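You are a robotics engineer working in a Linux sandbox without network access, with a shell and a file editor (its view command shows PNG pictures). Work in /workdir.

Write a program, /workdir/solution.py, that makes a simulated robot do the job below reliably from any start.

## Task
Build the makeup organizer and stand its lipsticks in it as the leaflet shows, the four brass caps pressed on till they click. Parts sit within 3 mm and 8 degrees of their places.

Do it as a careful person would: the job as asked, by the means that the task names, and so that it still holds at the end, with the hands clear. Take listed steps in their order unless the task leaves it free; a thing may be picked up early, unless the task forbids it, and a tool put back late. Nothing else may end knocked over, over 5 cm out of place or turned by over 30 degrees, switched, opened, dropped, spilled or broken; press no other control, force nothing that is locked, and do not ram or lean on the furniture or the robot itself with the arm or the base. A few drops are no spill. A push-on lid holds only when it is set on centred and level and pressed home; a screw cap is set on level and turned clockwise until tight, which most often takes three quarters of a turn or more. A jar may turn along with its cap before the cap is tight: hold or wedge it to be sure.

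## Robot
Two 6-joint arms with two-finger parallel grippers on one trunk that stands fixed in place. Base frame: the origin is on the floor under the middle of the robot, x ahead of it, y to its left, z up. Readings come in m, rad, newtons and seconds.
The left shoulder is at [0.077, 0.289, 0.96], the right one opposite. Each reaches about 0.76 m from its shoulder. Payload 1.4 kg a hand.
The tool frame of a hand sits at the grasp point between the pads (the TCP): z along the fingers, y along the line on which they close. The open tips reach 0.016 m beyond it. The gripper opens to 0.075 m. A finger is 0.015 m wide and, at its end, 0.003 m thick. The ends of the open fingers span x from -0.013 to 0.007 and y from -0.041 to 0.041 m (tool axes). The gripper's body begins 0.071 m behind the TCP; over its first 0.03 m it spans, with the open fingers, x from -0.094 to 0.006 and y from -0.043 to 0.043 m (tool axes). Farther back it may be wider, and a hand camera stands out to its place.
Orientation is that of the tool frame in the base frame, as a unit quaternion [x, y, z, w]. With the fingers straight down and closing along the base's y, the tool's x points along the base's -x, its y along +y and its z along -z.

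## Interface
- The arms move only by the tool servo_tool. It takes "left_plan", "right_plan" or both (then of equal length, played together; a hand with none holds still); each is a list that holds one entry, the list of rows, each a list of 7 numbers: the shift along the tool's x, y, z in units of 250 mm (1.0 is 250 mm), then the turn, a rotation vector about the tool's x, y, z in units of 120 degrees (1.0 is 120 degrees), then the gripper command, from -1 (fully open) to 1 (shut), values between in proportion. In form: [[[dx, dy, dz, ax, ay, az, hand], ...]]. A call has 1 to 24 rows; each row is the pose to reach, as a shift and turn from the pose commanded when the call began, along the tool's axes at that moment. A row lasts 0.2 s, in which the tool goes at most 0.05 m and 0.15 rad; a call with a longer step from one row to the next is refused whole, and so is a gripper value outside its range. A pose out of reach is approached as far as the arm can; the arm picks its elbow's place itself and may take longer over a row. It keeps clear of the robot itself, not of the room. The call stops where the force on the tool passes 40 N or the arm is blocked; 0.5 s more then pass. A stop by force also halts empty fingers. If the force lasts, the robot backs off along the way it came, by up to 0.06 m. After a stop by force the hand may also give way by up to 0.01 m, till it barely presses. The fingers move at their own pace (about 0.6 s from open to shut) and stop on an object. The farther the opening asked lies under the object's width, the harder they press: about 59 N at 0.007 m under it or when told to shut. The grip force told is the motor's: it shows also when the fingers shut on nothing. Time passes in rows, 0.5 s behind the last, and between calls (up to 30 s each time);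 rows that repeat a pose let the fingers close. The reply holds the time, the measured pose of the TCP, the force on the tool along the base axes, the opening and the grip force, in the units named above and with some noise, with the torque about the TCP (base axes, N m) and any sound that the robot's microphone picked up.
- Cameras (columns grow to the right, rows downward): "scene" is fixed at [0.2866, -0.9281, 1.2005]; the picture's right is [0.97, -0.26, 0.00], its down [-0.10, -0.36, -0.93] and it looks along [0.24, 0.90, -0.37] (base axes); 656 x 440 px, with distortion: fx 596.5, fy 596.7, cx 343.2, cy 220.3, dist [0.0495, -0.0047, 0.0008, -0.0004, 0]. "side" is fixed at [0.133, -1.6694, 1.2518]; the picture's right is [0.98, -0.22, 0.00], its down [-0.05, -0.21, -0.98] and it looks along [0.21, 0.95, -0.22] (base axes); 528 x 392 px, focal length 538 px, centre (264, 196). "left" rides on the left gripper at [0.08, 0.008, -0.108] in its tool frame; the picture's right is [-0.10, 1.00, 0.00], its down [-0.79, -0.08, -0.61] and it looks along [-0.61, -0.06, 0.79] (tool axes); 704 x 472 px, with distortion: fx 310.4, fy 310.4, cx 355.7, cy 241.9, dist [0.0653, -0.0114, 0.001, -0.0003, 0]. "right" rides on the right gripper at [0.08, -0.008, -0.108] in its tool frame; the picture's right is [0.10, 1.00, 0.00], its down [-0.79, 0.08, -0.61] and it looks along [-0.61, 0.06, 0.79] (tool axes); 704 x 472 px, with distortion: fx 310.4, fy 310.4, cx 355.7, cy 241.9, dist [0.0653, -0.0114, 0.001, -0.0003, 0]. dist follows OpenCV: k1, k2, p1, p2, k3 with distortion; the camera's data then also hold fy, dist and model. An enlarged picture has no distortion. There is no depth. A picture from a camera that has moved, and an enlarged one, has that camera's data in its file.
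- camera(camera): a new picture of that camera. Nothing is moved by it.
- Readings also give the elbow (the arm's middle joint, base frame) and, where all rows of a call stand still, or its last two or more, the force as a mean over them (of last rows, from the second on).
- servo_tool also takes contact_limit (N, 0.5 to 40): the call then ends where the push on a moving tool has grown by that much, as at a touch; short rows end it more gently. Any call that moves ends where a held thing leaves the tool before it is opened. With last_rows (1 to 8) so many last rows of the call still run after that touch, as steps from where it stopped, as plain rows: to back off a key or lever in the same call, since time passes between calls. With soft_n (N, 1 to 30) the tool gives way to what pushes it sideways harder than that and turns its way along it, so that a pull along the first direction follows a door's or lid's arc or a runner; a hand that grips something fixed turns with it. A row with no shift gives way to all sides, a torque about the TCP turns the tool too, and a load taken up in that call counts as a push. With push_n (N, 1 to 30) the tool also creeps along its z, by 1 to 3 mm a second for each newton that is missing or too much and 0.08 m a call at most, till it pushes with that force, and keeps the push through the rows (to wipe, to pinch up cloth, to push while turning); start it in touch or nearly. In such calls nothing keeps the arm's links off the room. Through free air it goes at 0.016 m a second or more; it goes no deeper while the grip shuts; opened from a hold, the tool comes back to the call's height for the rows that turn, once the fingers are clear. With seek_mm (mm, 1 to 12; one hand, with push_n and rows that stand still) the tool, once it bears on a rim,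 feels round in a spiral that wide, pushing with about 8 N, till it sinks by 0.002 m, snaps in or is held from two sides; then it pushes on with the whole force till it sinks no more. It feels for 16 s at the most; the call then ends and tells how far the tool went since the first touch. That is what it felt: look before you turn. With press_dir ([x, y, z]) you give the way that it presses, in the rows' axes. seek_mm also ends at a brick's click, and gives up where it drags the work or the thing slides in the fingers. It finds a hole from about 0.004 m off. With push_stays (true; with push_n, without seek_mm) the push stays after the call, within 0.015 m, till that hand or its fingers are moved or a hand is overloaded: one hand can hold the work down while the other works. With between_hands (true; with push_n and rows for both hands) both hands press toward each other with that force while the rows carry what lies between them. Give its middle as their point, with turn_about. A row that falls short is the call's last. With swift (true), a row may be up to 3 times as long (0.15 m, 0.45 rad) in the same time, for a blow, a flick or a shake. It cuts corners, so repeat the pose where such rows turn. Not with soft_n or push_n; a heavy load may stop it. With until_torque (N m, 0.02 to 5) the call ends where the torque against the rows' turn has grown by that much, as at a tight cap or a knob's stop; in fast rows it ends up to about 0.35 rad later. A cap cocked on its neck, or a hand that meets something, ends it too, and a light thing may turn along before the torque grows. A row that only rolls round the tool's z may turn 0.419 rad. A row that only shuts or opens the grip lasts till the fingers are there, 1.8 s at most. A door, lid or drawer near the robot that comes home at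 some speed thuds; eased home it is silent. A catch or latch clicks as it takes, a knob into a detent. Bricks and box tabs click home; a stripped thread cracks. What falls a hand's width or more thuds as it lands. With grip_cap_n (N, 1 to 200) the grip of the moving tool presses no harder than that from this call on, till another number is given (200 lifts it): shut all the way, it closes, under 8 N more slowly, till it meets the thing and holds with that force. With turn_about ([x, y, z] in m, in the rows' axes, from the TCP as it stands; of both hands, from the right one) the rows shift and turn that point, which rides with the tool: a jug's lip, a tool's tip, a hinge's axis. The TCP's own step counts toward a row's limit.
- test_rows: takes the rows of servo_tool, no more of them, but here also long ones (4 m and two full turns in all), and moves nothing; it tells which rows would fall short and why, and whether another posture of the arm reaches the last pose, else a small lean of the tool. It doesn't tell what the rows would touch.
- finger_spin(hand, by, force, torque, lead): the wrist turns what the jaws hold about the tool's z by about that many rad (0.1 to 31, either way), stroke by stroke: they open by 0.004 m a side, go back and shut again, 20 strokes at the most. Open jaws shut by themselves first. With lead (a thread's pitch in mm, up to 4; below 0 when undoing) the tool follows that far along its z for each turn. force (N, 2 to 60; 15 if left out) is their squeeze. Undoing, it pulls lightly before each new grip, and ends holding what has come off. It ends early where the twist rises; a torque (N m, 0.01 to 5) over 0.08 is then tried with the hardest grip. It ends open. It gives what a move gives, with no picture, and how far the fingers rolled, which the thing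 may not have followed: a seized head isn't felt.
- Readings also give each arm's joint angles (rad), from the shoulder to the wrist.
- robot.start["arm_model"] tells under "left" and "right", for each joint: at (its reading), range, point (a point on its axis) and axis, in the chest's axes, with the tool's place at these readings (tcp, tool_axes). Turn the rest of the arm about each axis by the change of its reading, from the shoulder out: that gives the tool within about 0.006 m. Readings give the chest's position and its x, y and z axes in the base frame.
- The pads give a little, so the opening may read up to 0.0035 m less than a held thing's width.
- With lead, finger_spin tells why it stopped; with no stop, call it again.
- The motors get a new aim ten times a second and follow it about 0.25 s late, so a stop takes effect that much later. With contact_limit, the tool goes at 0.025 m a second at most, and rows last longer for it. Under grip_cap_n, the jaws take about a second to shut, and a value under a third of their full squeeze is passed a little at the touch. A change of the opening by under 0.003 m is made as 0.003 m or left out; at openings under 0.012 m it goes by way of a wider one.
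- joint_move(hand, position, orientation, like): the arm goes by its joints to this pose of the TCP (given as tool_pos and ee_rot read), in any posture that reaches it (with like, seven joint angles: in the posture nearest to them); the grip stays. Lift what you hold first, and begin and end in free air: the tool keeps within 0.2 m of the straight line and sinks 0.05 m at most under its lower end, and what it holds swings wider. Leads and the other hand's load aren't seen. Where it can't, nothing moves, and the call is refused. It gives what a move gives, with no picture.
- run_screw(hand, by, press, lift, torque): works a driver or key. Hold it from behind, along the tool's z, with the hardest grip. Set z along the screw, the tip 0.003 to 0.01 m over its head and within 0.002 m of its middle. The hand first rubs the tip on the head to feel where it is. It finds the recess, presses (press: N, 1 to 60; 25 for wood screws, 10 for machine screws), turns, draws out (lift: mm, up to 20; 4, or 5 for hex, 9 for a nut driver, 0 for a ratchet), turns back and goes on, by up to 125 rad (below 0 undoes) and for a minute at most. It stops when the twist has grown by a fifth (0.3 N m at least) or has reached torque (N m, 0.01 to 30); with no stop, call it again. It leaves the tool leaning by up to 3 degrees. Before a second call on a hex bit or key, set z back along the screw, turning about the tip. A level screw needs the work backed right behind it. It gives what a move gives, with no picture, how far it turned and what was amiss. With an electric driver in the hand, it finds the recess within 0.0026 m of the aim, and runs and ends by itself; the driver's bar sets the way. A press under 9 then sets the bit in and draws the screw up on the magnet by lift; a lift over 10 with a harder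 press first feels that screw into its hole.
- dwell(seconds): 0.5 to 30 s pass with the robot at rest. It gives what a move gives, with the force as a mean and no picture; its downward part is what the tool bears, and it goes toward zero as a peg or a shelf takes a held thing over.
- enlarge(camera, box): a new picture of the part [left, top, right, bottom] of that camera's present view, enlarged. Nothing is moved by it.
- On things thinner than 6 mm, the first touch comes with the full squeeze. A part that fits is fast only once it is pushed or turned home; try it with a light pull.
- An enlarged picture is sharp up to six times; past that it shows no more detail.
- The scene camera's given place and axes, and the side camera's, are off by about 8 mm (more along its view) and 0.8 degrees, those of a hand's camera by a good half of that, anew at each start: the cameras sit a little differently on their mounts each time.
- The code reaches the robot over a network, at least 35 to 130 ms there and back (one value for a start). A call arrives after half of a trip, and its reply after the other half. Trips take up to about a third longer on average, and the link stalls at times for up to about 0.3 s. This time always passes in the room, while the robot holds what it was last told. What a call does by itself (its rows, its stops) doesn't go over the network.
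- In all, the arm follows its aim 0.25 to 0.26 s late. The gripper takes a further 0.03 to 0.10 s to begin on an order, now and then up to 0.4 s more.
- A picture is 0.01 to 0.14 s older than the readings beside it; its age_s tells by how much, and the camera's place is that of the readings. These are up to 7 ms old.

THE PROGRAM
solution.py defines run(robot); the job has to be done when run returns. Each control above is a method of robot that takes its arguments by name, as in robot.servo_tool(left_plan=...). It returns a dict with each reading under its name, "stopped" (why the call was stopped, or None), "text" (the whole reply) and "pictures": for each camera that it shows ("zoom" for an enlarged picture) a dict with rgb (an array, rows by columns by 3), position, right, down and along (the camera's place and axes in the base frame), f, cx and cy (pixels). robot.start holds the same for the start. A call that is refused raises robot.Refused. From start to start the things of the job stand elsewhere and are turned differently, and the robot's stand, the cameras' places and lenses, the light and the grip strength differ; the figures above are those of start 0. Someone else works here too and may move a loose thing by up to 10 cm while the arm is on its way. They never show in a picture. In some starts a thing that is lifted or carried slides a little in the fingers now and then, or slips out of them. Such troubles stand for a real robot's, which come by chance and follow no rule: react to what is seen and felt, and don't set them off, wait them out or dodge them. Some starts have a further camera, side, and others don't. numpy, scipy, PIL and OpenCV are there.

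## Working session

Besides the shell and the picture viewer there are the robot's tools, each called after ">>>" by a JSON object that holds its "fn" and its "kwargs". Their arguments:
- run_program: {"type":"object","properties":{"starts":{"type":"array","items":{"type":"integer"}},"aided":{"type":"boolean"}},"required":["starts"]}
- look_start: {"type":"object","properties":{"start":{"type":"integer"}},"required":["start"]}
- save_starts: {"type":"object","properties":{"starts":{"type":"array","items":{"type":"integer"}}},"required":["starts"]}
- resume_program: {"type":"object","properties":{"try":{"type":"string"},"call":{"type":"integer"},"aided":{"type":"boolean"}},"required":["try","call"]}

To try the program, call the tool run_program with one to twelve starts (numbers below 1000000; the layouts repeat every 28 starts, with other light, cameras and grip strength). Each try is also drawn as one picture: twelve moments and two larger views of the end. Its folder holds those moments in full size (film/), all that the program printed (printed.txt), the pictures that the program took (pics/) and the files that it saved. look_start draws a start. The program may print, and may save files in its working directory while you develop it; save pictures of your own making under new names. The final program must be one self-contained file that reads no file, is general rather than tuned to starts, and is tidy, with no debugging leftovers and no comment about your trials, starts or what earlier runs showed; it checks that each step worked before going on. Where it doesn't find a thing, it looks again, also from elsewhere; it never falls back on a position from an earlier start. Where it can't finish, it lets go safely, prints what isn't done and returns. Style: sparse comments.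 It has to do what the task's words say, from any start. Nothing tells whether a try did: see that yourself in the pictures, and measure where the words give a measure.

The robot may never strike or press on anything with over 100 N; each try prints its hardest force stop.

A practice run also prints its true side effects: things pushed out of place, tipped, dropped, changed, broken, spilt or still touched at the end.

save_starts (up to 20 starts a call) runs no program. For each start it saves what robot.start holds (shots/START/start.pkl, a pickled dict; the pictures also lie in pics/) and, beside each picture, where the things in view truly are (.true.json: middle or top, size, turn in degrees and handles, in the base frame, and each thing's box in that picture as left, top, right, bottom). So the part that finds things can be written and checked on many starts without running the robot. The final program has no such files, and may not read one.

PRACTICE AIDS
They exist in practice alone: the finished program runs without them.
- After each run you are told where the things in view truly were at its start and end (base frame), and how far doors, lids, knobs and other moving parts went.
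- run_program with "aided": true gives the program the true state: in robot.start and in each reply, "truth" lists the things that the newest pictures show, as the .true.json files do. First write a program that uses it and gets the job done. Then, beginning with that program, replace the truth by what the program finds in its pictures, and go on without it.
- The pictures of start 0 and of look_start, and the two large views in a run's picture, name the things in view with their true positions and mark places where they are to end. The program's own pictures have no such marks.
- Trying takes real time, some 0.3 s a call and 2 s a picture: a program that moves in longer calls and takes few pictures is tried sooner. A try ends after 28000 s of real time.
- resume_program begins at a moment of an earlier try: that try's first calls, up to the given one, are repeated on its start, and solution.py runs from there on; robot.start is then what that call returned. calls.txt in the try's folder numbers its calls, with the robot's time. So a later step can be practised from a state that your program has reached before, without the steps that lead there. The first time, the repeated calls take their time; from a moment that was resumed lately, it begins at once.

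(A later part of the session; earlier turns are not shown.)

```bash
cd /workdir; sed -n 300,350p dev/src/g_work.py; cat dev/src/e_scene.py
```

```text
        self.reserved[owner], moves = ground, []
        self.waiting.append(owner)
        for body in things:
            try:
                moves.append(self.plan(body, True))
            except Trouble:
                continue
            if not moves[-1].in_way:
                break
        if not moves:
            raise Trouble(f'no room for the {things[0].name}')
        self.carry_out(moves[-1])

    def push_in(self, drawer):
        """Pushes a drawer home by its knob, with the fingers shut; False if no arm can."""
        seat = self.seats[drawer]
        out = self.offset(drawer, seat)[2] / MM
        way = Seat(self.base, seat.T @ mm(0, 0, -1.2), way=[(0, -out - 13, 40), (0, -out - 13, 0), (0, 0, 0)])
        options = [(arm, *self.assess(arm, drawer, way, KNOB_PUSH)) for arm in self.arms]
        arm, cost, in_way = min(options, key=lambda option: option[1].min())
        if not np.isfinite(cost.min()):
            return False
        row = cost.argmin()
        G = KNOB_PUSH.T[row, 0]
        log('push', arm.name, 'tilt %.0f' % (np.arccos(-G[2, 2]) / DEG), 'cost %.1f' % cost.min(), in_way[row, 0])
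        if in_way[row, 0]:
            self.set_aside(in_way[row, 0], drawer, [apply(T @ G, PALM.hull) for T in way.poses()])
            return True
        self.move = Move(arm, drawer, row, G, G, 0)
        self.approach(arm, self.base, way.T @ way.way[2] @ G, 0, .04)
        for depth, force in ((-5, .5), (3, min(2 + .7 * self.tries[drawer, 'push'], 3.5))):
            arm.line(way.pose() @ mm(0, depth, 0) @ G, pace=.1, push=way.pose()[:3, 1] * force, point=PAD, free=False, strict=False)
            log('   pushed', twist(inv(way.pose()) @ arm.tool.pose() @ inv(G)) / np.repeat([MM, DEG], 3))
        self.tries[drawer, 'push'] += 1
        left = np.clip(-(inv(way.pose()) @ arm.tool.pose() @ inv(G))[1, 3], 0, out * MM)
        drawer.put(self.base, way.T @ pose(-EY * left), np.multiply(DRAWER_PLAY, [1, .4, 1, 1, 1, 1]))
        drawer.play = DRAWER_PLAY, I4
        self.base.blur(ON_TABLE * 2)
        arm.line(way.pose() @ pose(-EY * (left + .015)) @ G, way.pose() @ pose([0, -left - .02, .045]) @ G, pace=.25, strict=False)
        self.inspect([drawer], KNOB[0], FRONT)
        if drawer not in self.done:
            raise Trouble('the drawer is not shut')
        return True

    def inspect(self, parts, spot, side, looks=1):
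        """Looks at a spot on each of the seated parts from about that side of the organizer, and judges them anew."""
        point, sightings = np.mean([apply(b.pose(), spot) for b in parts], 0), Counter()
        for arm, T in itertools.islice(self.viewpoints(parts[0], point, [self.base.pose()[:3, :3] @ side]), looks + 2):
            if self.visit(arm, T):
                view, seen = self.look(arm.camera)
                sightings.update(seen)


# ---------------------------------------------------------------- the table and what is on it

ON_TABLE = np.array([1, 1, 0, 0, 0, 1])
IN_SLOT = (.4, 1, .2, .3, 1, .4)
LEANING = turn(EX * -30 * DEG)
HALF_TURNS = {BASE: spin(np.pi), DECK: spin(np.pi), DRAWER: mm(0, 15.2, 0) @ spin(np.pi)}
KNOB = np.array([[0, -58, 23], [4, -58, 23], [-4, -58, 23], [0, -58, 27]]) * MM
CELL = 5 * MM
GRID = np.stack(np.meshgrid(np.arange(.1, 1.05, CELL), np.arange(-1, 1, CELL), TABLE), -1)[:, :, 0]


def cells(P):
    return np.rint((P[..., :2] - GRID[0, 0, :2]) / CELL).clip(0, np.array(GRID.shape[1::-1]) - 1).astype(np.int32)


class Scene:
    def __init__(self, robot):
        self.robot, self.belief, self.arms, self.bodies = robot, Belief(), [], []
        self.arms = [Arm(self, name) for name in ('left', 'right')]
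        self.fixed = [Camera(self.belief, None, picture_pose(picture), [10, 10, 18, .9, .9, .9], name, picture)
                      for name, picture in robot.start['pictures'].items() if name in ('scene', 'side')]
        self.base, self.deck = self.add('base', BASE), self.add('deck', DECK)
        self.drawers = [self.add('drawer', DRAWER) for _ in range(2)]
        self.leaflet = self.add('leaflet', LEAFLET)
        self.racks = [self.add('wall rack', WALL_RACK), self.add('mirror rack', MIRROR_RACK)]
        self.walls = [self.add('wall', WALL, self.racks[0], x) for x in (0, 45, 90)]
        self.shorts = [self.add('short divider', SHORT, self.racks[0], x) for x in (130, 170)]
        self.long, self.mirror = self.add('long divider', LONG, self.racks[1], 0), self.add('mirror', MIRROR, self.racks[1], 40)
        self.cup = self.add('cup', CUP)
        self.lipsticks = [self.add(shape.colour + ' lipstick', shape) for shape in LIPSTICKS]
        self.caps = [self.add('cap', CAP) for _ in range(4)]
        self.bare, self.glimpses, self.seen, self.sounds = np.zeros(GRID.shape[:2], np.uint8), [], [], ''

    def add(self, name, shape, rack=None, x=0):
        body = Body(self.belief, name, shape)
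        if rack:
            across = spin(-90 * DEG * (shape.high[0] > shape.high[1]))
            body.put(rack, mm(x, 0, 5) @ across, IN_SLOT, inv(across) @ mm(0, 0, 5))
            body.play = (1, 3, .3, .5, 5, 1), inv(across)
        self.bodies.append(body)
        return body

    def family(self, body):
        return [body] + [b for child in self.bodies if child.parent is body for b in self.family(child)]

    def call(self, name, **arguments):
        reply = getattr(self.robot, name)(**arguments)
        self.sounds += str(reply.get('heard', ''))
        if 'left_tool_pos' in reply:
            for arm in self.arms:
                arm.read(reply)
        return reply

    def shoot(self, camera, points=None):
        """A picture; enlarged about the points, if any."""
        if points is None:
            picture = self.call('camera', camera=camera.name)['pictures'][camera.name]
        else:
            plain = camera.plain
            u, size = plain.project(apply(inv(camera.pose()), points)), np.array([plain.w, plain.h])
            half = size / 2 * np.clip(((np.ptp(u, axis=0) + 30) / size).max(), .3 if camera.parent else .18, 1)
            middle = ((u.max(0) + u.min(0)) / 2).clip(half, size - half)
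            box = np.r_[middle - half, middle + half].round().astype(int).tolist()
            picture = self.call('enlarge', camera=camera.name, box=box)['pictures']['zoom']
        for arm in self.arms:
            if arm.camera is camera:
                arm.note(arm.ideal_ik(picture_pose(picture) @ inv(arm.mount))[0])
        view = View(picture, camera)
        if len(camera.samples) < 4 and points is None:
            grid = np.stack(np.meshgrid(np.linspace(.36, .74, 30), np.linspace(-.5, .6, 60), TABLE), -1).reshape(-1, 3)
            grid = grid[~hidden(camera.pose()[:3, 3], grid, *self.blockers())]
            rgb = view.at(view.image * view.valid[..., None], view.project(apply(inv(camera.pose()), grid)))
            camera.samples.append(rgb[rgb.min(1) > 10])
            rgb = np.vstack(camera.samples)
            if len(rgb) > 30:
                blue = rgb[:, 2] / rgb[:, 0]
                camera.table_colour = np.median(rgb[blue > .93 * np.percentile(blue, 75)], axis=0)
        return view

    def blockers(self):
        others = [(b, b.shape, b.pose(), .7 * MM) for b in self.bodies if b.known] + [(None, PEDESTAL, I4, 5 * MM)]
        for arm in self.arms:
            others += [(arm.fingers, shape, T, MM) for shape, T in hand(arm.tool.pose(), arm.gap)]
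        return others, np.vstack([arm.balls(arm.q) for arm in self.arms])

    def open_pixels(self, view):
        """Mask of the pixels that nothing known accounts for."""
        others, balls = self.blockers()
        eye = view.camera.pose()[:3, 3]
        arms = [(BALL, pose(b)) for b in balls if np.linalg.norm(b - eye) > .2]
        return view.valid > view.cover([(shape, T) for _, shape, T, _ in others] + arms, 4)

    def guesses(self, view, body, free, rest):
        """Poses on the table at which the body and what it carries would fill a patch of their colours."""
        family, back = self.family(body), inv(view.camera.pose())
        places = [rest @ inv(body.pose()) @ b.pose() for b in family]
        inner = [apply(T, b.shape.inner[:12 + 48 // len(family)]) for b, T in zip(family, places)]
        hull = np.vstack([apply(T, b.shape.bulk) for b, T in zip(family, places)])
        hull = hull[ConvexHull(hull).vertices]
        hull, centre, size = hull[thin(len(hull), 24)], np.vstack(inner).mean(0), np.linalg.norm(np.vstack(inner).std(0))
        likes = [view.like(b.shape.colour) * free for b in family]
        fills = [(like - .8 * view.like('table') - .3) * free for like in likes]
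        around = np.max(likes, axis=0) / min(len(family), 2) + (1 - view.like('table')) * free * (.8 if body.shape is CAP else .1)
        turns = rest is not I4 or len(body.shape.boxes) > 0
        count, Z = 6000 // len(family) if turns else 600, np.zeros((0, 3))
        for like, points in zip(likes, inner):
            u = np.argwhere(cv2.blur(like, (3, 3)) > .6)[:, ::-1]
            if len(u):
                yaw = RANDOM.uniform(-np.pi, np.pi, count) * turns
                point = points[RANDOM.integers(len(points), size=count)]
                P = view.ground(u[RANDOM.integers(len(u), size=count)], TABLE + point[:, 2:])
                Z = np.r_[Z, np.c_[(P - np.einsum('nij,nj->ni', spin(yaw)[:, :3, :3], point - centre))[:, :2], yaw]]
        rose = spin(np.arange(16) * 22.5 * DEG)[:, :2, 0]

        def placed(Z):
            return pose(np.c_[Z[:, :2], np.full(len(Z), TABLE)]) @ spin(Z[:, 2]) @ pose(-centre * [1, 1, 0])

        def best(Z, margin, most):
            Z = Z[(Z[:, 0] > .2) & (Z[:, 0] < .9) & (abs(Z[:, 1]) < .85)]
            T, kept = back @ placed(Z), []
            rim = view.project(apply(T, hull))
            rim = np.take_along_axis(rim, (rim @ rose.T).argmax(1)[..., None], 1)
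            rim = np.concatenate([rim + margin * rose, (rim + np.roll(rim, 1, 1)) / 2 + margin * unit(rose + np.roll(rose, 1, 0))], 1)
            values = np.hstack([view.at(fill, view.project(apply(T, points))) for fill, points in zip(fills, inner)])
            score = values.mean(1) / np.maximum((values != 0).mean(1), .6) / .7 - view.at(around, rim).mean(1)
            while len(kept) < most and score.max(initial=0) > .05:
                z = Z[score.argmax()]
                kept.append([*z, score.max()])
                score[(np.linalg.norm(Z[:, :2] - z[:2], axis=1) < size) & (abs(wrap(Z[:, 2] - z[2])) < 40 * DEG)] = -9
            return np.reshape(kept, (-1, 4))

        Z = best(Z, 5, 10)
        for share in (.2, .1, .04):
            noise = RANDOM.normal(size=(120, 1, 3)) * share * [size, size, turns] * (np.arange(120) > 0)[:, None, None]
            Z = best((Z[:, :3] + noise).reshape(-1, 3), 3, 8)
        return [(z[3], T @ rest) for z, T in zip(Z, placed(Z)) if z[3] > max(.3, .7 * Z[0, 3])]

    def find(self, view, body, rests=(I4,)):
        """Looks for a body anywhere on the table."""
        family = self.family(body)
        before, saved, results = (body.parent, body.known), self.belief.save(), []
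        for b in family:
            b.known = False
        free = self.open_pixels(view)
        guesses = [(*guess, rest) for rest in rests for guess in self.guesses(view, body, free, rest)]
        for b in family:
            b.known = True
        for score, T, rest in sorted(guesses, key=lambda g: -g[0])[:4]:
            self.belief.restore(saved)
            body.put(None, T, [100, 100, .2, .1, .1, 60 * bool(len(body.shape.boxes))], inv(rest))
            fit = Fit(view, family, self.blockers)
            found = fit.run(.58, 8) and fit.evidence > min(body.shape.radius * (700 if len(body.shape.boxes) else 400) + 2, 45)
            log('   guess', body.name, round(score, 2), T[:2, 3], round(heading(T) / DEG), found, round(fit.quality, 2), fit.count, round(fit.evidence))
            if found:
                results.append((fit.evidence * score, self.belief.save()))
        self.belief.restore(max(results, key=lambda r: r[0])[1] if results else saved)
        if results:
            body.sense, body.credit = 0, 1
            self.check_sense(view, body)
        else:
            body.parent = before[0]
            for b in family:
                b.known = before[1]
        return bool(results)

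    def check_sense(self, view, body):
        """Weighs a body's pose against the one turned half round, which looks much the same."""
        if body.shape not in HALF_TURNS or body.sense > 60:
            return
        saved, evidence = self.belief.save(), []
        for T in (I4, HALF_TURNS[body.shape]):
            body.shift(T)
            body.blur(ON_TABLE)
            fit = Fit(view, [body], self.blockers)
            fit.run()
            knob = view.project(apply(inv(view.camera.pose()) @ body.pose(), KNOB))
            shows = body.shape is DRAWER and ~body.shape.hides(apply(inv(body.pose()), view.camera.pose()[:3, 3]), KNOB - EY * 4 * MM)
            evidence.append(fit.evidence + 10 * (view.at((view.like('gold') - .4 * view.like('pink') - .4 * view.like('table')) * view.valid, knob) * shows).sum())
            self.belief.restore(saved)
        body.sense += evidence[0] - evidence[1]
        log('   sense', body.name, np.round(evidence), round(body.sense))
        if body.sense < 0:
            body.shift(HALF_TURNS[body.shape])
            body.blur(ON_TABLE)
            body.sense *= -1

    def refit(self, view, body, quality):
        """Fits a body that may have moved; True if it then matches clearly better."""
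        saved, results = self.belief.save(), []
        for _ in range(3):
            body.blur(*body.play)
            fit = Fit(view, [b for b in self.family(body) if b.known], self.blockers)
            if fit.run(max(.42, quality + .08)):
                results.append((fit.evidence, self.belief.save()))
            self.belief.restore(saved)
            if fit.quality > .62:
                break
        if results:
            self.belief.restore(max(results, key=lambda r: r[0])[1])
        return bool(results)

    def gone(self, view, body):
        """Whether something else shows where the body should be."""
        X = apply(body.pose(), body.shape.inner[:60])
        others, balls = self.blockers()
        X = X[~hidden(view.camera.pose()[:3, 3], X, [o for o in others if o[0] not in self.family(body)], balls)]
        u = view.project(apply(inv(view.camera.pose()), X))
        others = ('table', 'wood', 'white') if body.shape in LIPSTICKS + [CUP] else ('table',)
        return view.at(np.max([view.like(colour) for colour in others], 0) * view.valid, u).sum() > 14 + 4 * len(others[1:])

    def look(self, camera, points=None):
        """Takes a picture and fits what is known to it. Gives the view and the bodies that were confirmed."""
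        view = self.shoot(camera, points)
        self.seen = self.digest(view)
        return view, self.seen

    def digest(self, view):
        camera = view.camera
        for arm in self.arms:
            if arm.camera is camera and arm.aligned < 2 and arm.gap > .074:
                arm.aligned += bool(Fit(view, [arm.fingers], lambda: ([], np.zeros((0, 3)))).run(.6))
                log('  fingers', arm.aligned, twist(inv(arm.mount) @ camera.local) / np.repeat([MM, DEG], 3))
        C = np.array([apply(inv(camera.pose()) @ b.pose(), b.shape.centre) for b in self.bodies])
        shown = [b for b, c, u in zip(self.bodies, C, view.project(C)) if b.known and c[2] > 0 and b is not self.leaflet
                 and (abs(u - [view.w / 2, view.h / 2]) < np.array([view.w, view.h]) / 2 + b.shape.radius / c[2] * view.f).all()]
        saved, fit = self.belief.save(), Fit(view, shown, self.blockers)
        if not shown or not fit.run(0):
            return []
        log('  look', camera.name, ' '.join('%s %.2f/%d' % (b.name[:8], q, n) for b, q, n in zip(shown, fit.qualities, fit.amounts) if n))
        quality, amount = dict(zip(shown, fit.qualities)), dict(zip(shown, fit.amounts))
        for body in shown:
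            family = [b for b in self.family(body) if b in shown]
            quality[body] = max(quality[body], sum(quality[b] * amount[b] for b in family) / (sum(amount[b] for b in family) + 1e-9))
        seen = [b for b in shown if quality[b] > .5 and amount[b] > 6]
        missed = [b for b in shown if quality[b] <= .5 and amount[b] > 10]
        if missed:
            self.belief.restore(saved)
            if seen and not Fit(view, seen, self.blockers).run():
                seen = []
        for body in missed if camera.parent else ():
            if body.known and body.play and amount[body] > 16 and self.refit(view, body, quality[body]):
                seen.append(body)
                log('   refit', body.name)
            elif self.gone(view, body):
                body.credit -= body.parent is None
                log('   missed', body.name, body.credit)
                if body.credit <= 0 and body.parent is None:
                    for b in self.family(body):
                        b.known = False
            elif quality[body] > .36 and amount[body] > 40 and Fit(view, [body], self.blockers).run(.36):
                seen.append(body)
                log('   faint', body.name)
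        for body in seen:
            body.credit = min(body.credit + 1, 2)
            self.check_sense(view, body)
        for a, b in itertools.permutations(self.caps, 2):
            if a.known and b.parent is None and np.linalg.norm(a.pose()[:3, 3] - b.pose()[:3, 3]) < .011:
                b.known = False
        return seen

    def scan(self, camera):
        """Looks, and searches the picture for whatever is missing."""
        view = self.look(camera)[0]
        for body in self.bodies:
            if not body.known and body.parent is None and body is not self.leaflet:
                self.find(view, body)
        if not self.leaflet.known:
            self.glimpses.append((view, inv(camera.pose()), self.open_pixels(view) * (view.like('paper') - view.like('table') - .15)))
        if camera.parent:
            self.bare |= view.at(view.like('table') * view.valid, view.project(apply(inv(camera.pose()), GRID))) > .6
        view.maps = {}
        return view

    def find_leaflet(self):
        """The pose at which the leaflet covers its print, and no more, in all pictures so far."""
        x, z = (a.ravel() for a in np.meshgrid(np.linspace(-.22, .22, 12), np.linspace(-.02, .3, 9)))
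        points, inside = apply(LEANING, np.c_[x, 0 * x, z]), (abs(x) < .2) & (z > 0)
        points[:, 2] = points[:, 2].clip(0)
        Z = RANDOM.uniform([.55, -.35, -130 * DEG], [.92, .5, -50 * DEG], (3000, 3))
        for size in (.03, .015, .006, 0):
            T = pose(np.c_[Z[:, :2], np.full(len(Z), TABLE + .005)]) @ spin(Z[:, 2])
            score = sum(view.at(chart, view.project(apply(back @ T, points))) @ (2. * inside - 1)
                        for view, back, chart in self.glimpses)
            best = np.argsort(-score)[:12]
            Z = np.vstack([Z[best], (Z[best] + RANDOM.normal(size=(50, 12, 3)) * size * [1, 1, 4]).reshape(-1, 3)])
        log('leaflet', Z[0], score.max())
        # The outline then settles on the edges between the sheet and whatever is not white.
        Z, points = Z[:1], apply(LEANING, np.c_[x, 0 * x, z].clip([-.2, 0, 0], [.2, 0, .3])[~inside])
        outward = apply(LEANING, np.c_[np.sign(x) * (abs(x) > .2), 0 * x, -1. * (z < 0)][~inside])
        for size in (.03, .02, .01, .005, .003):
            Z = np.vstack([Z, (Z + RANDOM.normal(size=(600 // len(Z), len(Z), 3)) * size * [.5, 1, 3]).reshape(-1, 3)])
            T = pose(np.c_[Z[:, :2], np.full(len(Z), TABLE + .005)]) @ spin(Z[:, 2])
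            score = sum(np.sign(d) * view.at(view.image[..., 0] * (chart != 0), view.project(apply(back @ T, points - outward * d))).sum(1)
                        for view, back, chart in self.glimpses for d in (-.012, -.005, .005, .012))
            Z = Z[np.argsort(-score)[:10]]
        self.leaflet.put(None, T[score.argmax()] @ LEANING, 0)
        self.leaflet.known, self.glimpses = True, []
        log('leaflet', Z[0], score.max())

    def table_mask(self):
        count, labels, sizes, _ = cv2.connectedComponentsWithStats(cv2.morphologyEx(self.bare, cv2.MORPH_OPEN, np.ones((5, 5))))
        mask = np.zeros_like(self.bare)
        if count > 1:
            inside = np.argwhere(labels == 1 + sizes[1:, cv2.CC_STAT_AREA].argmax())[:, ::-1]
            cv2.fillConvexPoly(mask, cv2.convexHull(inside.astype(np.int32)), 1)
        return cv2.erode(mask, np.ones((7, 7))) > 0
```

```bash
cd /workdir; sed -n 1,330p dev/src/f_plan.py
```

```text
# ---------------------------------------------------------------- grasps, routes and places to set things down

PAD = np.array([-1, 0, 8]) * MM
TILTS = (-40, -28, -15, 0, 10, 20, 28, 35, 42, 47, 51, 54, 57, 61, 65, 70, 75)
SKEWS = np.array([(a * side, lean) for a in range(0, 57, 8) for side in (1, -1) for lean in (0, 9.5, -9.5)][3:]) * DEG
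SITES = np.reshape(np.meshgrid(np.arange(.4, .57, .02), np.arange(-.18, .25, .02), np.arange(0, 360, 10) * DEG), (3, -1)).T
HAULS = np.array([[spin(min(k / 3, 1) * angle * DEG) @ mm(0, max(k / 3 - 1, 0) * shift, 0)
                   for angle in range(-48, 49, 12) for shift in range(-150, 151, 25)] for k in range(7)])
AWAY = turn(EX * -9 * DEG)
RUNWAY = Shape('table', [(-100, 100, -205, -65, 0, 100)], pitch=50.)
WORKSPACE = np.vstack([RUNWAY.hull, BASE.hull * [1.2, 1.4, 1]])
BULGES = np.array([(-44, 0, -166), (80, 0, -115)]) * MM
ROOM = 15 * MM
RACK_MIDDLE, RACK_GYRATION = mm(20, 0, 0), 50 * MM


def distances(moving, things, cap):
    """Least distance, up to cap, of each thing from the moving shapes at each of their poses."""
    centres, radii = np.array([apply(T, A.centre) for A, T in moving]), np.array([[A.radius] for A, _ in moving])
    D = np.full((len(things), centres.shape[1]), cap)
    for row, (_, B, TB) in zip(D, things):
        back = inv(TB)
        for (A, TA), near in zip(moving, B.outside(apply(back, centres)) < radii + cap):
            near = np.flatnonzero(near)
            if len(near):
                T, margin = back @ TA[near], (A is PALM) * (-.6 if B is TABLETOP else 3) * MM
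                for P, Q, T in ((A, B, T), (B, A, inv(T))):
                    X = (T[:, :3].reshape(-1, 4) @ np.c_[P.cloud, np.ones(len(P.cloud))].T).reshape(len(T), 3, -1)
                    rough = np.maximum(abs(X - Q.centre[:, None]) - (Q.high - Q.centre)[:, None], 0)
                    rough = np.einsum('ijk,ijk->ik', rough, rough)
                    i, j = np.nonzero(rough < cap ** 2)
                    np.minimum.at(row, near[i], np.maximum(Q.distance(X[i, :, j]), np.sqrt(rough[i, j])) - margin)
    return D


class Grips:
    """Tool poses on a part: a row for each way to hold it, a column for each turn under which the part looks the same.

    A pinch gives x, y, the height of the fingertips, the bearing of the tool's tilt, the width and a cost.
    """

    def __init__(self, shape, turns, squeeze, weight, pinches):
        def tool(x, y, z, yaw, tilt):
            z = z + 8 * (abs(np.cos(tilt * DEG)) + abs(np.sin(tilt * DEG)))
            return tool_pose(np.stack(np.broadcast_arrays(x, y, z), -1) * MM, yaw, tilt) @ pose(-PAD)

        # The last tilt of each pinch is the one at which the hand just clears the table.
        steep = np.arange(45, 90.)
        dip = -apply(tool(0, 0, 0, 0, steep), PALM.hull)[..., 2].min(1) / MM
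        x, y, z, yaw, width, cost, tilt = np.transpose([(*p, tilt) for p in pinches for tilt in (*TILTS, np.interp(p[2] - 1, dip, steep))])
        T, width = tool(x, y, z, yaw, tilt), width * MM
        free = distances(hand(T, width + 8 * MM), [(None, shape, I4)], 3 * MM)[0] > 1.5 * MM
        self.T, self.width = spin(np.arange(turns) * 2 * np.pi / turns) @ T[free, None], width[free]
        self.cost = (cost + ((tilt - 12) / 42) ** 2)[free]
        self.opening, self.release = np.minimum(self.width + 17 * MM, OPEN), np.maximum(self.width + 8 * MM, 12.5 * MM)
        self.squeeze, self.weight, self.rise = squeeze, weight, (shape.high[2] - apply(T, PAD)[free, 2]).clip(0, .02) + .03


def both_ways(x, y, z, yaw, width, cost):
    return [(x, y, z, yaw + half, width, cost) for half in (0, 180)]


def pokes():
    """Tool poses in which the shut fingers touch a low block along y at the origin."""
    yaw, tilt, roll = np.reshape(np.meshgrid(np.arange(0, 360, 15), (15, 30, 42, 49, 53, 57), np.arange(-90, 91, 45) * DEG), (3, -1))
    T = tool_pose(np.zeros(3), yaw, tilt) @ spin(roll)
    T = T[(T[:, 1, 2] > -.45) | (abs(roll) < 1)]
    tips = apply(T, np.array(list(itertools.product((7, -9), (3, -3), (16, 12, 8, 4, 0)))) * MM)
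    T[:, 2, 3] = 6 * MM - tips[..., 2].min(1)
    T[:, :2, 3] = -tips[np.arange(len(T)), np.where(tips[..., 2] + T[:, 2:3, 3] < 15 * MM, tips[..., 1], -1).argmax(1), :2]
    return T


GRIPS = {
    BASE: Grips(BASE, 1, 200, 0, [p for x in (0, -40, 40, -75, 75) for p in both_ways(x, 60.25, 19, 0, 6.5, abs(x) / 60)]),
    WALL: Grips(WALL, 2, 200, .35, [(0, y, 36, 90, 8, abs(y) / 80) for y in (0, -20, 20, -36)]),
    DECK: Grips(DECK, 1, 200, 2.3, [p for pinch in (
        (.55, -14, 12, 90, 6.9, 0), (-24, 15.45, 12, 0, 4.1, .2), (-24, -43.45, 12, 0, 4.1, .8), (-60, 15.45, 12, 0, 4.1, 2),
        (-84.55, -14, 12, 90, 6.9, 2.5), (0, 46, 10.5, 0, 16.2, 1), (55, 46, 10.5, 0, 16.2, 2.5), (-55, 46, 10.5, 0, 16.2, 2.5),
        (-70, 15.45, 14, 0, 4.1, 3))
        for p in both_ways(*pinch)]),
    CAP: Grips(CAP, 24, 200, .1, [(0, 0, 3, 0, 14, 0), (-2, 0, 5.7, 0, 14, 3)]),
    DRAWER: Grips(DRAWER, 1, 200, .7, [p for s in (1, -1) for p in both_ways(43.6 * s, -26, 28, 90, 2.8, .2)
                                      + both_ways(24 * s, -45.1, 28, 0, 2.8, .2) + both_ways(43.6 * s, 8, 28, 90, 2.8, .3)]
                  + both_ways(0, 60.3, 28, 0, 2.8, .3)),
    LONG: Grips(LONG, 2, 200, .1, [(x, 0, 23, 0, 3, abs(x) / 80) for x in (0, -28, 28)]),
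    SHORT: Grips(SHORT, 2, 200, .05, [(0, y, 24, 90, 3, 0) for y in (-15, 15)]),
    CUP: Grips(CUP, 24, 18, .6, [(0, 0, 53, 0, 50, 0), (-4, 0, 59, 0, 50, 3)]),
    MIRROR: Grips(MIRROR, 1, 200, 1.2, [p for x in (0, -25, 25, -48, 48) for p in both_ways(x, 0, 90, 0, 5, abs(x) / 60)]),
}
GRIPS.update({shape: Grips(shape, 24, 25, .25, [(0, 0, 58, 0, 20, 0), (-5, 0, 60, 0, 20, 4), (-6, 0, 63, 0, 20, 7)]) for shape in LIPSTICKS})
KNOB_PUSH = Grips(DRAWER, 1, 30, 0, [(0, -78, 12, 90 + a, 0, abs(np.sin(a * DEG))) for a in range(0, 360, 30)])
KNOB_PUSH.T[:, 0, 1, 3] += distances(hand(KNOB_PUSH.T[:, 0], 0 * KNOB_PUSH.width), [(None, DRAWER, I4)], .02)[0]
KNOB_PUSH.release = KNOB_PUSH.width
POKES = pokes()


class Seat:
    """Where a part is to end, and its play there. It goes in against the z of the axes: it may catch from the mouth on,
    and is let go short of the end. The way lists its offsets as it comes. All in mm and degrees."""

    def __init__(self, parent, T, mouth=0, play=(30, 30, .2, .2, .2, 30), short=0, clear=0, axes=I4, way=None):
        self.parent, self.T, self.mouth, self.play, self.short, self.axes = parent, T, mouth * MM, play, short * MM, axes
        way = pose(np.array(way or [(0, 0, max(mouth, clear) + 16), (0, 0, short)]) * MM)
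        self.way = np.concatenate([between(a, b, [0, .5]) for a, b in zip(way, way[1:])] + [way[-1:]])

    def pose(self):
        return (self.parent.pose() if self.parent else I4) @ self.T

    def poses(self):
        return pose(self.way[:, :3, 3] @ self.pose()[:3, :3].T) @ self.pose()


class Move:
    """A planned move. T is the tool in the part's frame as the fingers begin to close, G once they hold it."""

    def __init__(self, arm, body, row, T, G, opening, seat=None, in_way=()):
        self.arm, self.body, self.row, self.T, self.G, self.opening = arm, body, row, T, G, opening
        self.seat, self.in_way, self.grips, self.G_put = seat, in_way, GRIPS[body.shape], G
        self.origin, self.returns = None, 0

    def holding(self):
        width = self.grips.width[self.row]
        return max(width - 4.5 * MM, .6 * MM) < self.arm.gap < width + 3 * MM

    def ground(self):
        """The patches of the table over which the hand and the part come low."""
        way = self.seat.poses()
        patches = [np.vstack([apply(T, shape.hull) for shape, T in hand(tool, OPEN)])
                   for tool in (self.body.pose() @ self.T, *way[[0, -1]] @ self.G_put)]
        patches = [P[P[:, 2] < TABLE + .11] for P in patches + [apply(way, self.body.shape.hull).reshape(-1, 3)]]
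        return [P for P in patches if len(P)]


class Planner(Scene):
    def __init__(self, robot):
        super().__init__(robot)
        base, deck = self.base, self.deck
        self.steps = [self.walls, [deck], self.caps, self.drawers, [self.long], self.shorts, [self.cup, self.mirror], self.lipsticks]
        self.seats = dict(zip(sum(self.steps, []), [
            *(Seat(base, mm(x, 0, 8), 6, (.5, .5, 1.5, 1.5, 4, .5), clear=24) for x in GROOVES),
            Seat(base, mm(0, 0, 64), 16, (.5, .5, .4, .3, .3, .3)),
            *(Seat(base, mm(x, y, 72), 8, (.3, .3, .3, .5, .5, 30)) for x, y in RODS),
            *(Seat(base, mm(x, -2.9, 15.2), 124.5, (1, 10, .5, 1, .5, 1.5), 58.5, axes=turn(EX * 90 * DEG),
                   way=[(0, -142.5, 14), (0, -130.5, 0), (0, -58.5, 0)]) for x in (50, -50)),
            Seat(deck, mm(-42, -14, 8), 22, (.3, .3, .3, 1, .3, .3)),
            *(Seat(deck, mm(-42 + x, -14, 8), 34, (.3, .3, .3, .5, 1, 5)) for x in (14.4, -14.4)),
            Seat(deck, mm(58, -12, 8), 9.6, (.5, .5, .3, .5, .5, 30)), Seat(deck, mm(0, 46, 8), 16, (.5, .3, .3, 1.5, .3, .3)),
            *(Seat(deck, mm(-42 + x, -28.4, 8), 34, (4, 4, .2, .15, .15, 30), way=[(0, -28, 56), (0, 0, 46), (0, 0, 0)])
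              for x in (-28.9, 0, 28.9))]))
        self.reserved, self.waiting, self.future, self.jobs, self.workloads = {}, [], [], [], np.full(len(SITES) + 1, np.nan)
        self.rack_home, self.sited, self.failed, self.ignored, self.done = None, False, [], [], set()

    def obstacles(self, arm=None, skip=()):
        things = [(b, b.shape, b.pose()) for b in self.bodies if b.known and b not in (*skip, *self.ignored)]
        for other in self.arms if arm else ():
            if other is not arm:
                things += [(other, shape, T) for shape, T in other.solids(other.q, other.gap)]
        things += [(None, SHOULDER, pose(other.shoulder)) for other in self.arms]
        return things + self.future + [(None, PEDESTAL, I4), ('table', TABLETOP, I4)]

    def movable(self, body):
        """Whether a thing in the way can be set aside."""
        free = body in self.lipsticks + [self.cup] and not self.done.issuperset(self.shorts)
        small = body in self.caps + self.drawers + self.lipsticks + [self.cup]
        return small and (free or body.parent is None) and body not in self.waiting

    def effort(self, arm, T, exact=False):
        """Joint angles for the tool poses, and a cost that grows toward the arm's limits."""
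        pieces = np.array_split(T.reshape(-1, 4, 4), T.size // 200000 + 1)
        q, room = (np.concatenate(x) for x in zip(*(arm.solve(piece, 2 * exact) for piece in pieces)))
        q, room = q.reshape(*T.shape[:-2], 6), room.reshape(T.shape[:-2])
        room = np.minimum(room, 6 * (PEDESTAL.outside(apply(T, BULGES)).min(-1) - .055))
        return q, np.where(room > -.048 * (q[..., 2] < STRETCHED), .1 / (room.clip(0) + .04) - 150 * room.clip(None, 0), np.inf)

    def holds(self, body):
        """Tool poses on the body before and after closing, openings and costs, by grasp and variant.

        The plates in the mirror's rack face the robot, where a wrist can't line up with them. The fingers close askew
        on these, which turns the rack and leans the plate in its slot.
        """
        grips = GRIPS[body.shape]
        if body.parent is not self.racks[1]:
            return grips.T, grips.T, np.outer(grips.opening, np.ones(grips.T.shape[1])), grips.cost[:, None] / 2
        G, (angle, lean) = np.repeat(grips.T, len(SKEWS), 1), np.tile(SKEWS, (grips.T.shape[1], 1)).T
        upright, pinch = inv(body.pose()) @ level(body.pose()), pose(apply(G, PAD) * EX)
        T = upright @ pinch @ spin(angle) @ inv(pinch) @ turn(np.outer(lean, EX)) @ G
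        opening = grips.opening[:, None] + .03 * abs(np.tan(angle)) + 2 * abs(apply(T, PAD)[..., 1])
        cost = grips.cost[:, None] / 2 + abs(angle) + 2 * abs(lean)
        return T, G, np.minimum(opening, OPEN), np.where(opening < OPEN + 6 * MM, cost, np.inf)

    def conflicts(self, D, things, near):
        """Cost of each column of distances, and the things that are in the way."""
        hit = D < np.array([[1.2 * MM if t[0] in near else 12 * MM if t[0] in (self.leaflet, None) else 5 * MM] for t in things])
        price = np.array([[2.5 if self.movable(t[0]) else np.inf] for t in things])
        tight = np.array([[t[0] in self.lipsticks + self.walls] for t in things]) * (1 - D / (5 * MM)).clip(0) * 2
        return np.where(hit, price, .5 * (1 - D / ROOM) ** 3 + tight).sum(0), [[t[0] for t, h in zip(things, c) if h] for c in hit.T]

    def unseen(self, point, eyes, body):
        """From which of the eyes something other than the body hides the point."""
        things = [(b, b.shape, b.pose(), 0) for b in self.bodies if b.known and b is not body]
        things += [(None, *solid, 0) for arm in self.arms if arm.held for solid in hand(arm.tool.pose(), arm.gap)]
        return hidden(point, eyes, things, np.reshape([arm.balls(arm.q) for arm in self.arms if arm.held], (-1, 3)))

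    def assess(self, arm, body, seat=None, grips=None):
        """For each grasp, the cost of taking the body where it is, or of bringing it to the seat, and what is in the way."""
        grips = grips or GRIPS[body.shape]
        if seat:
            way, T, gaps, cost = seat.poses(), grips.T, np.outer(grips.release, np.ones(grips.T.shape[1])), grips.cost[:, None] / 2
        else:
            way, (T, G, gaps, cost) = lifted(body.pose(), [.03, .015, 0]), self.holds(body)
        cost = cost + np.array([[self.failed.count((arm, body, row))] for row in range(len(T))])
        T = way[:, None, None] @ T
        q, effort = self.effort(arm, np.concatenate([T, [lifted(T[-1], grips.rise[:, None])]]), True)
        cost = cost + effort.max(0)
        things = self.obstacles(None, self.family(body) if seat else [body])
        near = self.family(self.base) + self.family(body.parent or body) * (not seat) + ['table']
        order, found, in_way = np.argsort(cost), np.full_like(cost, np.inf), {}
        for batch in np.split(order[:, :40], [2, 6, 16], 1):
            i, j = np.nonzero(np.take_along_axis(cost, batch, 1) < found.min(1, keepdims=True) - .4)
            j = batch[i, j]
            if not len(i):
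                break
            D = distances(arm.solids(q[:, i, j].reshape(-1, 6), np.tile(gaps[i, j], len(q))), things, ROOM)
            D = D.reshape(len(things), len(q), -1).min(1)
            if seat:
                mouth = apply(seat.pose() @ seat.axes, EZ * (seat.mouth + 3 * MM))
                cost[i, j] += 2.5 * self.unseen(mouth, (T[-1, i, j] @ arm.mount)[:, :3, 3] + mouth - way[-1, :3, 3], body)
                part = distances([(body.shape, way)], things, ROOM).min(1, keepdims=True)
                D = np.minimum(D, np.where([[t[0] in near] for t in things], ROOM, part))
            elif body.shape.radius < .065:
                top = apply(body.pose(), body.shape.centre * [1, 1, 1.5])
                cost[i, j] += 1.5 * self.unseen(top, (T[1, i, j] @ arm.mount)[:, :3, 3], body)
            if not seat and body.parent is self.racks[1]:
                swing, rack = level(T[-1, i, j] @ inv(G[i, j])) @ inv(level(way[-1])), self.family(body.parent)
                swept = distances([(b.shape, swing @ b.pose()) for b in rack if b.known], things, ROOM) + 3 * MM
                closed = distances(hand(inv(swing) @ T[-1, i, j], grips.width[i]), things, ROOM)
                D = np.minimum(D, np.where([[t[0] in rack] for t in things], closed, np.where([[t[0] == 'table'] for t in things], ROOM, swept)))
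            extra, hits = self.conflicts(D, things, near)
            found[i, j] = cost[i, j] + extra
            in_way.update(zip(zip(i, j), hits))
        return found, in_way

    def free_ground(self, body, patches=(), lanes=()):
        """Distance of each cell of the table from its edge and the patches, and from that and the movable things too."""
        taken = np.array([~self.table_mask()] * 2, np.uint8)
        outlines = [(self.movable(b), apply(b.pose(), b.shape.hull)) for b in self.bodies if b.known and b not in self.family(body)]
        for soft, P in outlines + [(False, P) for P in patches] + [(True, P) for P in lanes]:
            for layer in taken[int(soft):]:
                cv2.fillConvexPoly(layer, cv2.convexHull(cells(P)), 1)
        return [(cv2.distanceTransform(1 - layer, cv2.DIST_L2, 5) - 1) * CELL for layer in taken]

    def elbow_room(self, maps, shape, T):
        """The least value of each map under the shape at each pose."""
        ground = np.linspace(shape.low, shape.high, int(shape.radius / .012) + 2)
        least = np.full((len(maps), *T.shape[:-2]), np.inf)
        for x in ground[:, 0]:
            u = cells(apply(T, np.array([(x, y, shape.centre[2]) for y in ground[:, 1]])))
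            least = np.minimum(least, [chart[u[..., 1], u[..., 0]].min(-1) for chart in maps])
        return least

    def parks(self, body):
        """Poses at which the body could be set down, and their costs."""
        grips = GRIPS[body.shape]
        yaws = np.arange(0, 360, 30) * DEG if grips.T.shape[1] < 3 else [0]
        x, y, yaw = np.reshape(np.meshgrid(np.arange(.3, .69, .025), np.arange(-.65, .7, .025), yaws), (3, -1))
        T = pose(np.c_[x, y, np.full(len(x), TABLE)]) @ spin(yaw)
        patches = sum((own for b, own in self.reserved.items() if b is not body), [apply(self.base.pose(), WORKSPACE)])
        patches += [apply(b.pose(), b.shape.hull * [1.3, 20, 1]) for b in [self.mirror] if b.parent is self.racks[1]]
        lanes = []
        for b in self.bodies:
            if b.known and b is not body and b in self.seats and b.parent is None:
                p = b.pose()[:3, 3]
                out = (p - self.arms[int(p[1] < 0)].shoulder) * [1, 1, 0]
                lanes.append(np.array([p, p - unit(out) * np.clip(np.linalg.norm(out) - .42, 0, .2)]))
        hard, soft = self.elbow_room(self.free_ground(body, patches, lanes), body.shape, T)
        cost = np.where(hard > .012, 2.5 * (soft < .012) + (1 - np.minimum(soft / .07, 1)) ** 2 * 1.5, np.inf)
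        cost += np.linalg.norm(T[:, :3, 3] - body.pose()[:3, 3], axis=1) + RANDOM.uniform(0, .1, len(T))
        order = np.argsort(cost)[:np.isfinite(cost).sum()]
        order = order[np.sort(np.unique(np.c_[x // .05, y // .05, yaw][order], axis=0, return_index=True)[1])][:900]
        return T[order], cost[order]

    def plan(self, body, aside=False):
        """The next move of the body toward its seat, by way of the table if need be; or one that sets it aside."""
        grips, seat = GRIPS[body.shape], self.seats[body]
        take = [self.assess(arm, body) for arm in self.arms]
        put = [self.assess(arm, body, seat) for arm in self.arms]
        if body is self.long and body.parent is self.mirror.parent is self.racks[1]:
            outlook = np.tile(self.mirror_outlook(), 2)
            take = [(cost + outlook, in_way) for cost, in_way in take]
        first, last = (np.array([cost.min(1) for cost, _ in table]) for table in (take, put))
        best = np.inf if aside else (first + last).min()
        if best > 4.5 and body.shape not in PLATES:
            places, price = self.parks(body)
            lowest = np.min([apply(T, shape.hull)[..., 2].min(-1) for shape, T in hand(grips.T[:, 0], grips.opening)], 0)
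            C = np.array([self.effort(arm, places[:, None, None] @ grips.T)[1].min(2) for arm in self.arms]).swapaxes(0, 1)
            C, exact, onward = C + np.where(lowest > -.3 * MM, grips.cost / 2, np.inf), {}, np.minimum(last, 4) if aside else last
            for _ in range(12 * bool(len(places))):
                ahead, left = onward, np.full(len(places), np.inf)
                for _ in range(3):
                    left = np.minimum(left, (C + ahead).min((1, 2)) + price + 2)
                    ahead = (C + left[:, None, None]).min(0)
                totals = (C + first).min((1, 2)) + left
                k = totals.argmin()
                if totals[k] >= best or k in exact:
                    break
                park = Seat(None, places[k], clear=14)
                self.future = self.built_before(body) * self.sited
                exact[k] = park, [self.assess(arm, body, park) for arm in self.arms]
                self.future = []
                refined = np.array([cost.min(1) for cost, _ in exact[k][1]])
                alike = (abs(places - places[k]).max((1, 2)) < .03) & [m not in exact for m in range(len(places))]
                C[alike], C[k] = np.maximum(C[alike], np.minimum(refined, C[alike] + 1)), refined
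            for k in exact:
                if (C[k] + first).min() + left[k] < best:
                    (seat, put), best, last = exact[k], (C[k] + first).min() + left[k], C[k]
        if not np.isfinite(best):
            raise Trouble(f'no way to move the {body.name}')
        a, row = np.unravel_index((first + last).argmin(), first.shape)
        i, j = take[a][0][row].argmin(), put[a][0][row].argmin()
        move = Move(self.arms[a], body, row, *(x[row, i] for x in self.holds(body)[:3]), seat, take[a][1][row, i] + put[a][1][row, j])
        move.G_put = grips.T[row, j]
        log('plan', body.name, self.arms[a].name, 'row', row, 'tilt %.0f' % (np.arccos(-grips.T[row, 0, 2, 2]) / DEG), 'skew %.0f %.0f' % tuple(twist(move.T @ inv(move.G))[[5, 3]] / DEG), 'cost %.1f %.1f %.1f' % (first[a, row], last[a, row], best), 'seat' if seat.parent else 'park %s %.0f' % (seat.T[:2, 3], heading(seat.T) / DEG), [b.name for b in move.in_way])
        return move

    def mirror_outlook(self):
        """For each skew with which the long divider may be taken, a guess at the cost of then fitting the mirror."""
        mirror, pivot, angles = self.mirror, level(self.long.pose()), np.unique(SKEWS[:, 0])
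```

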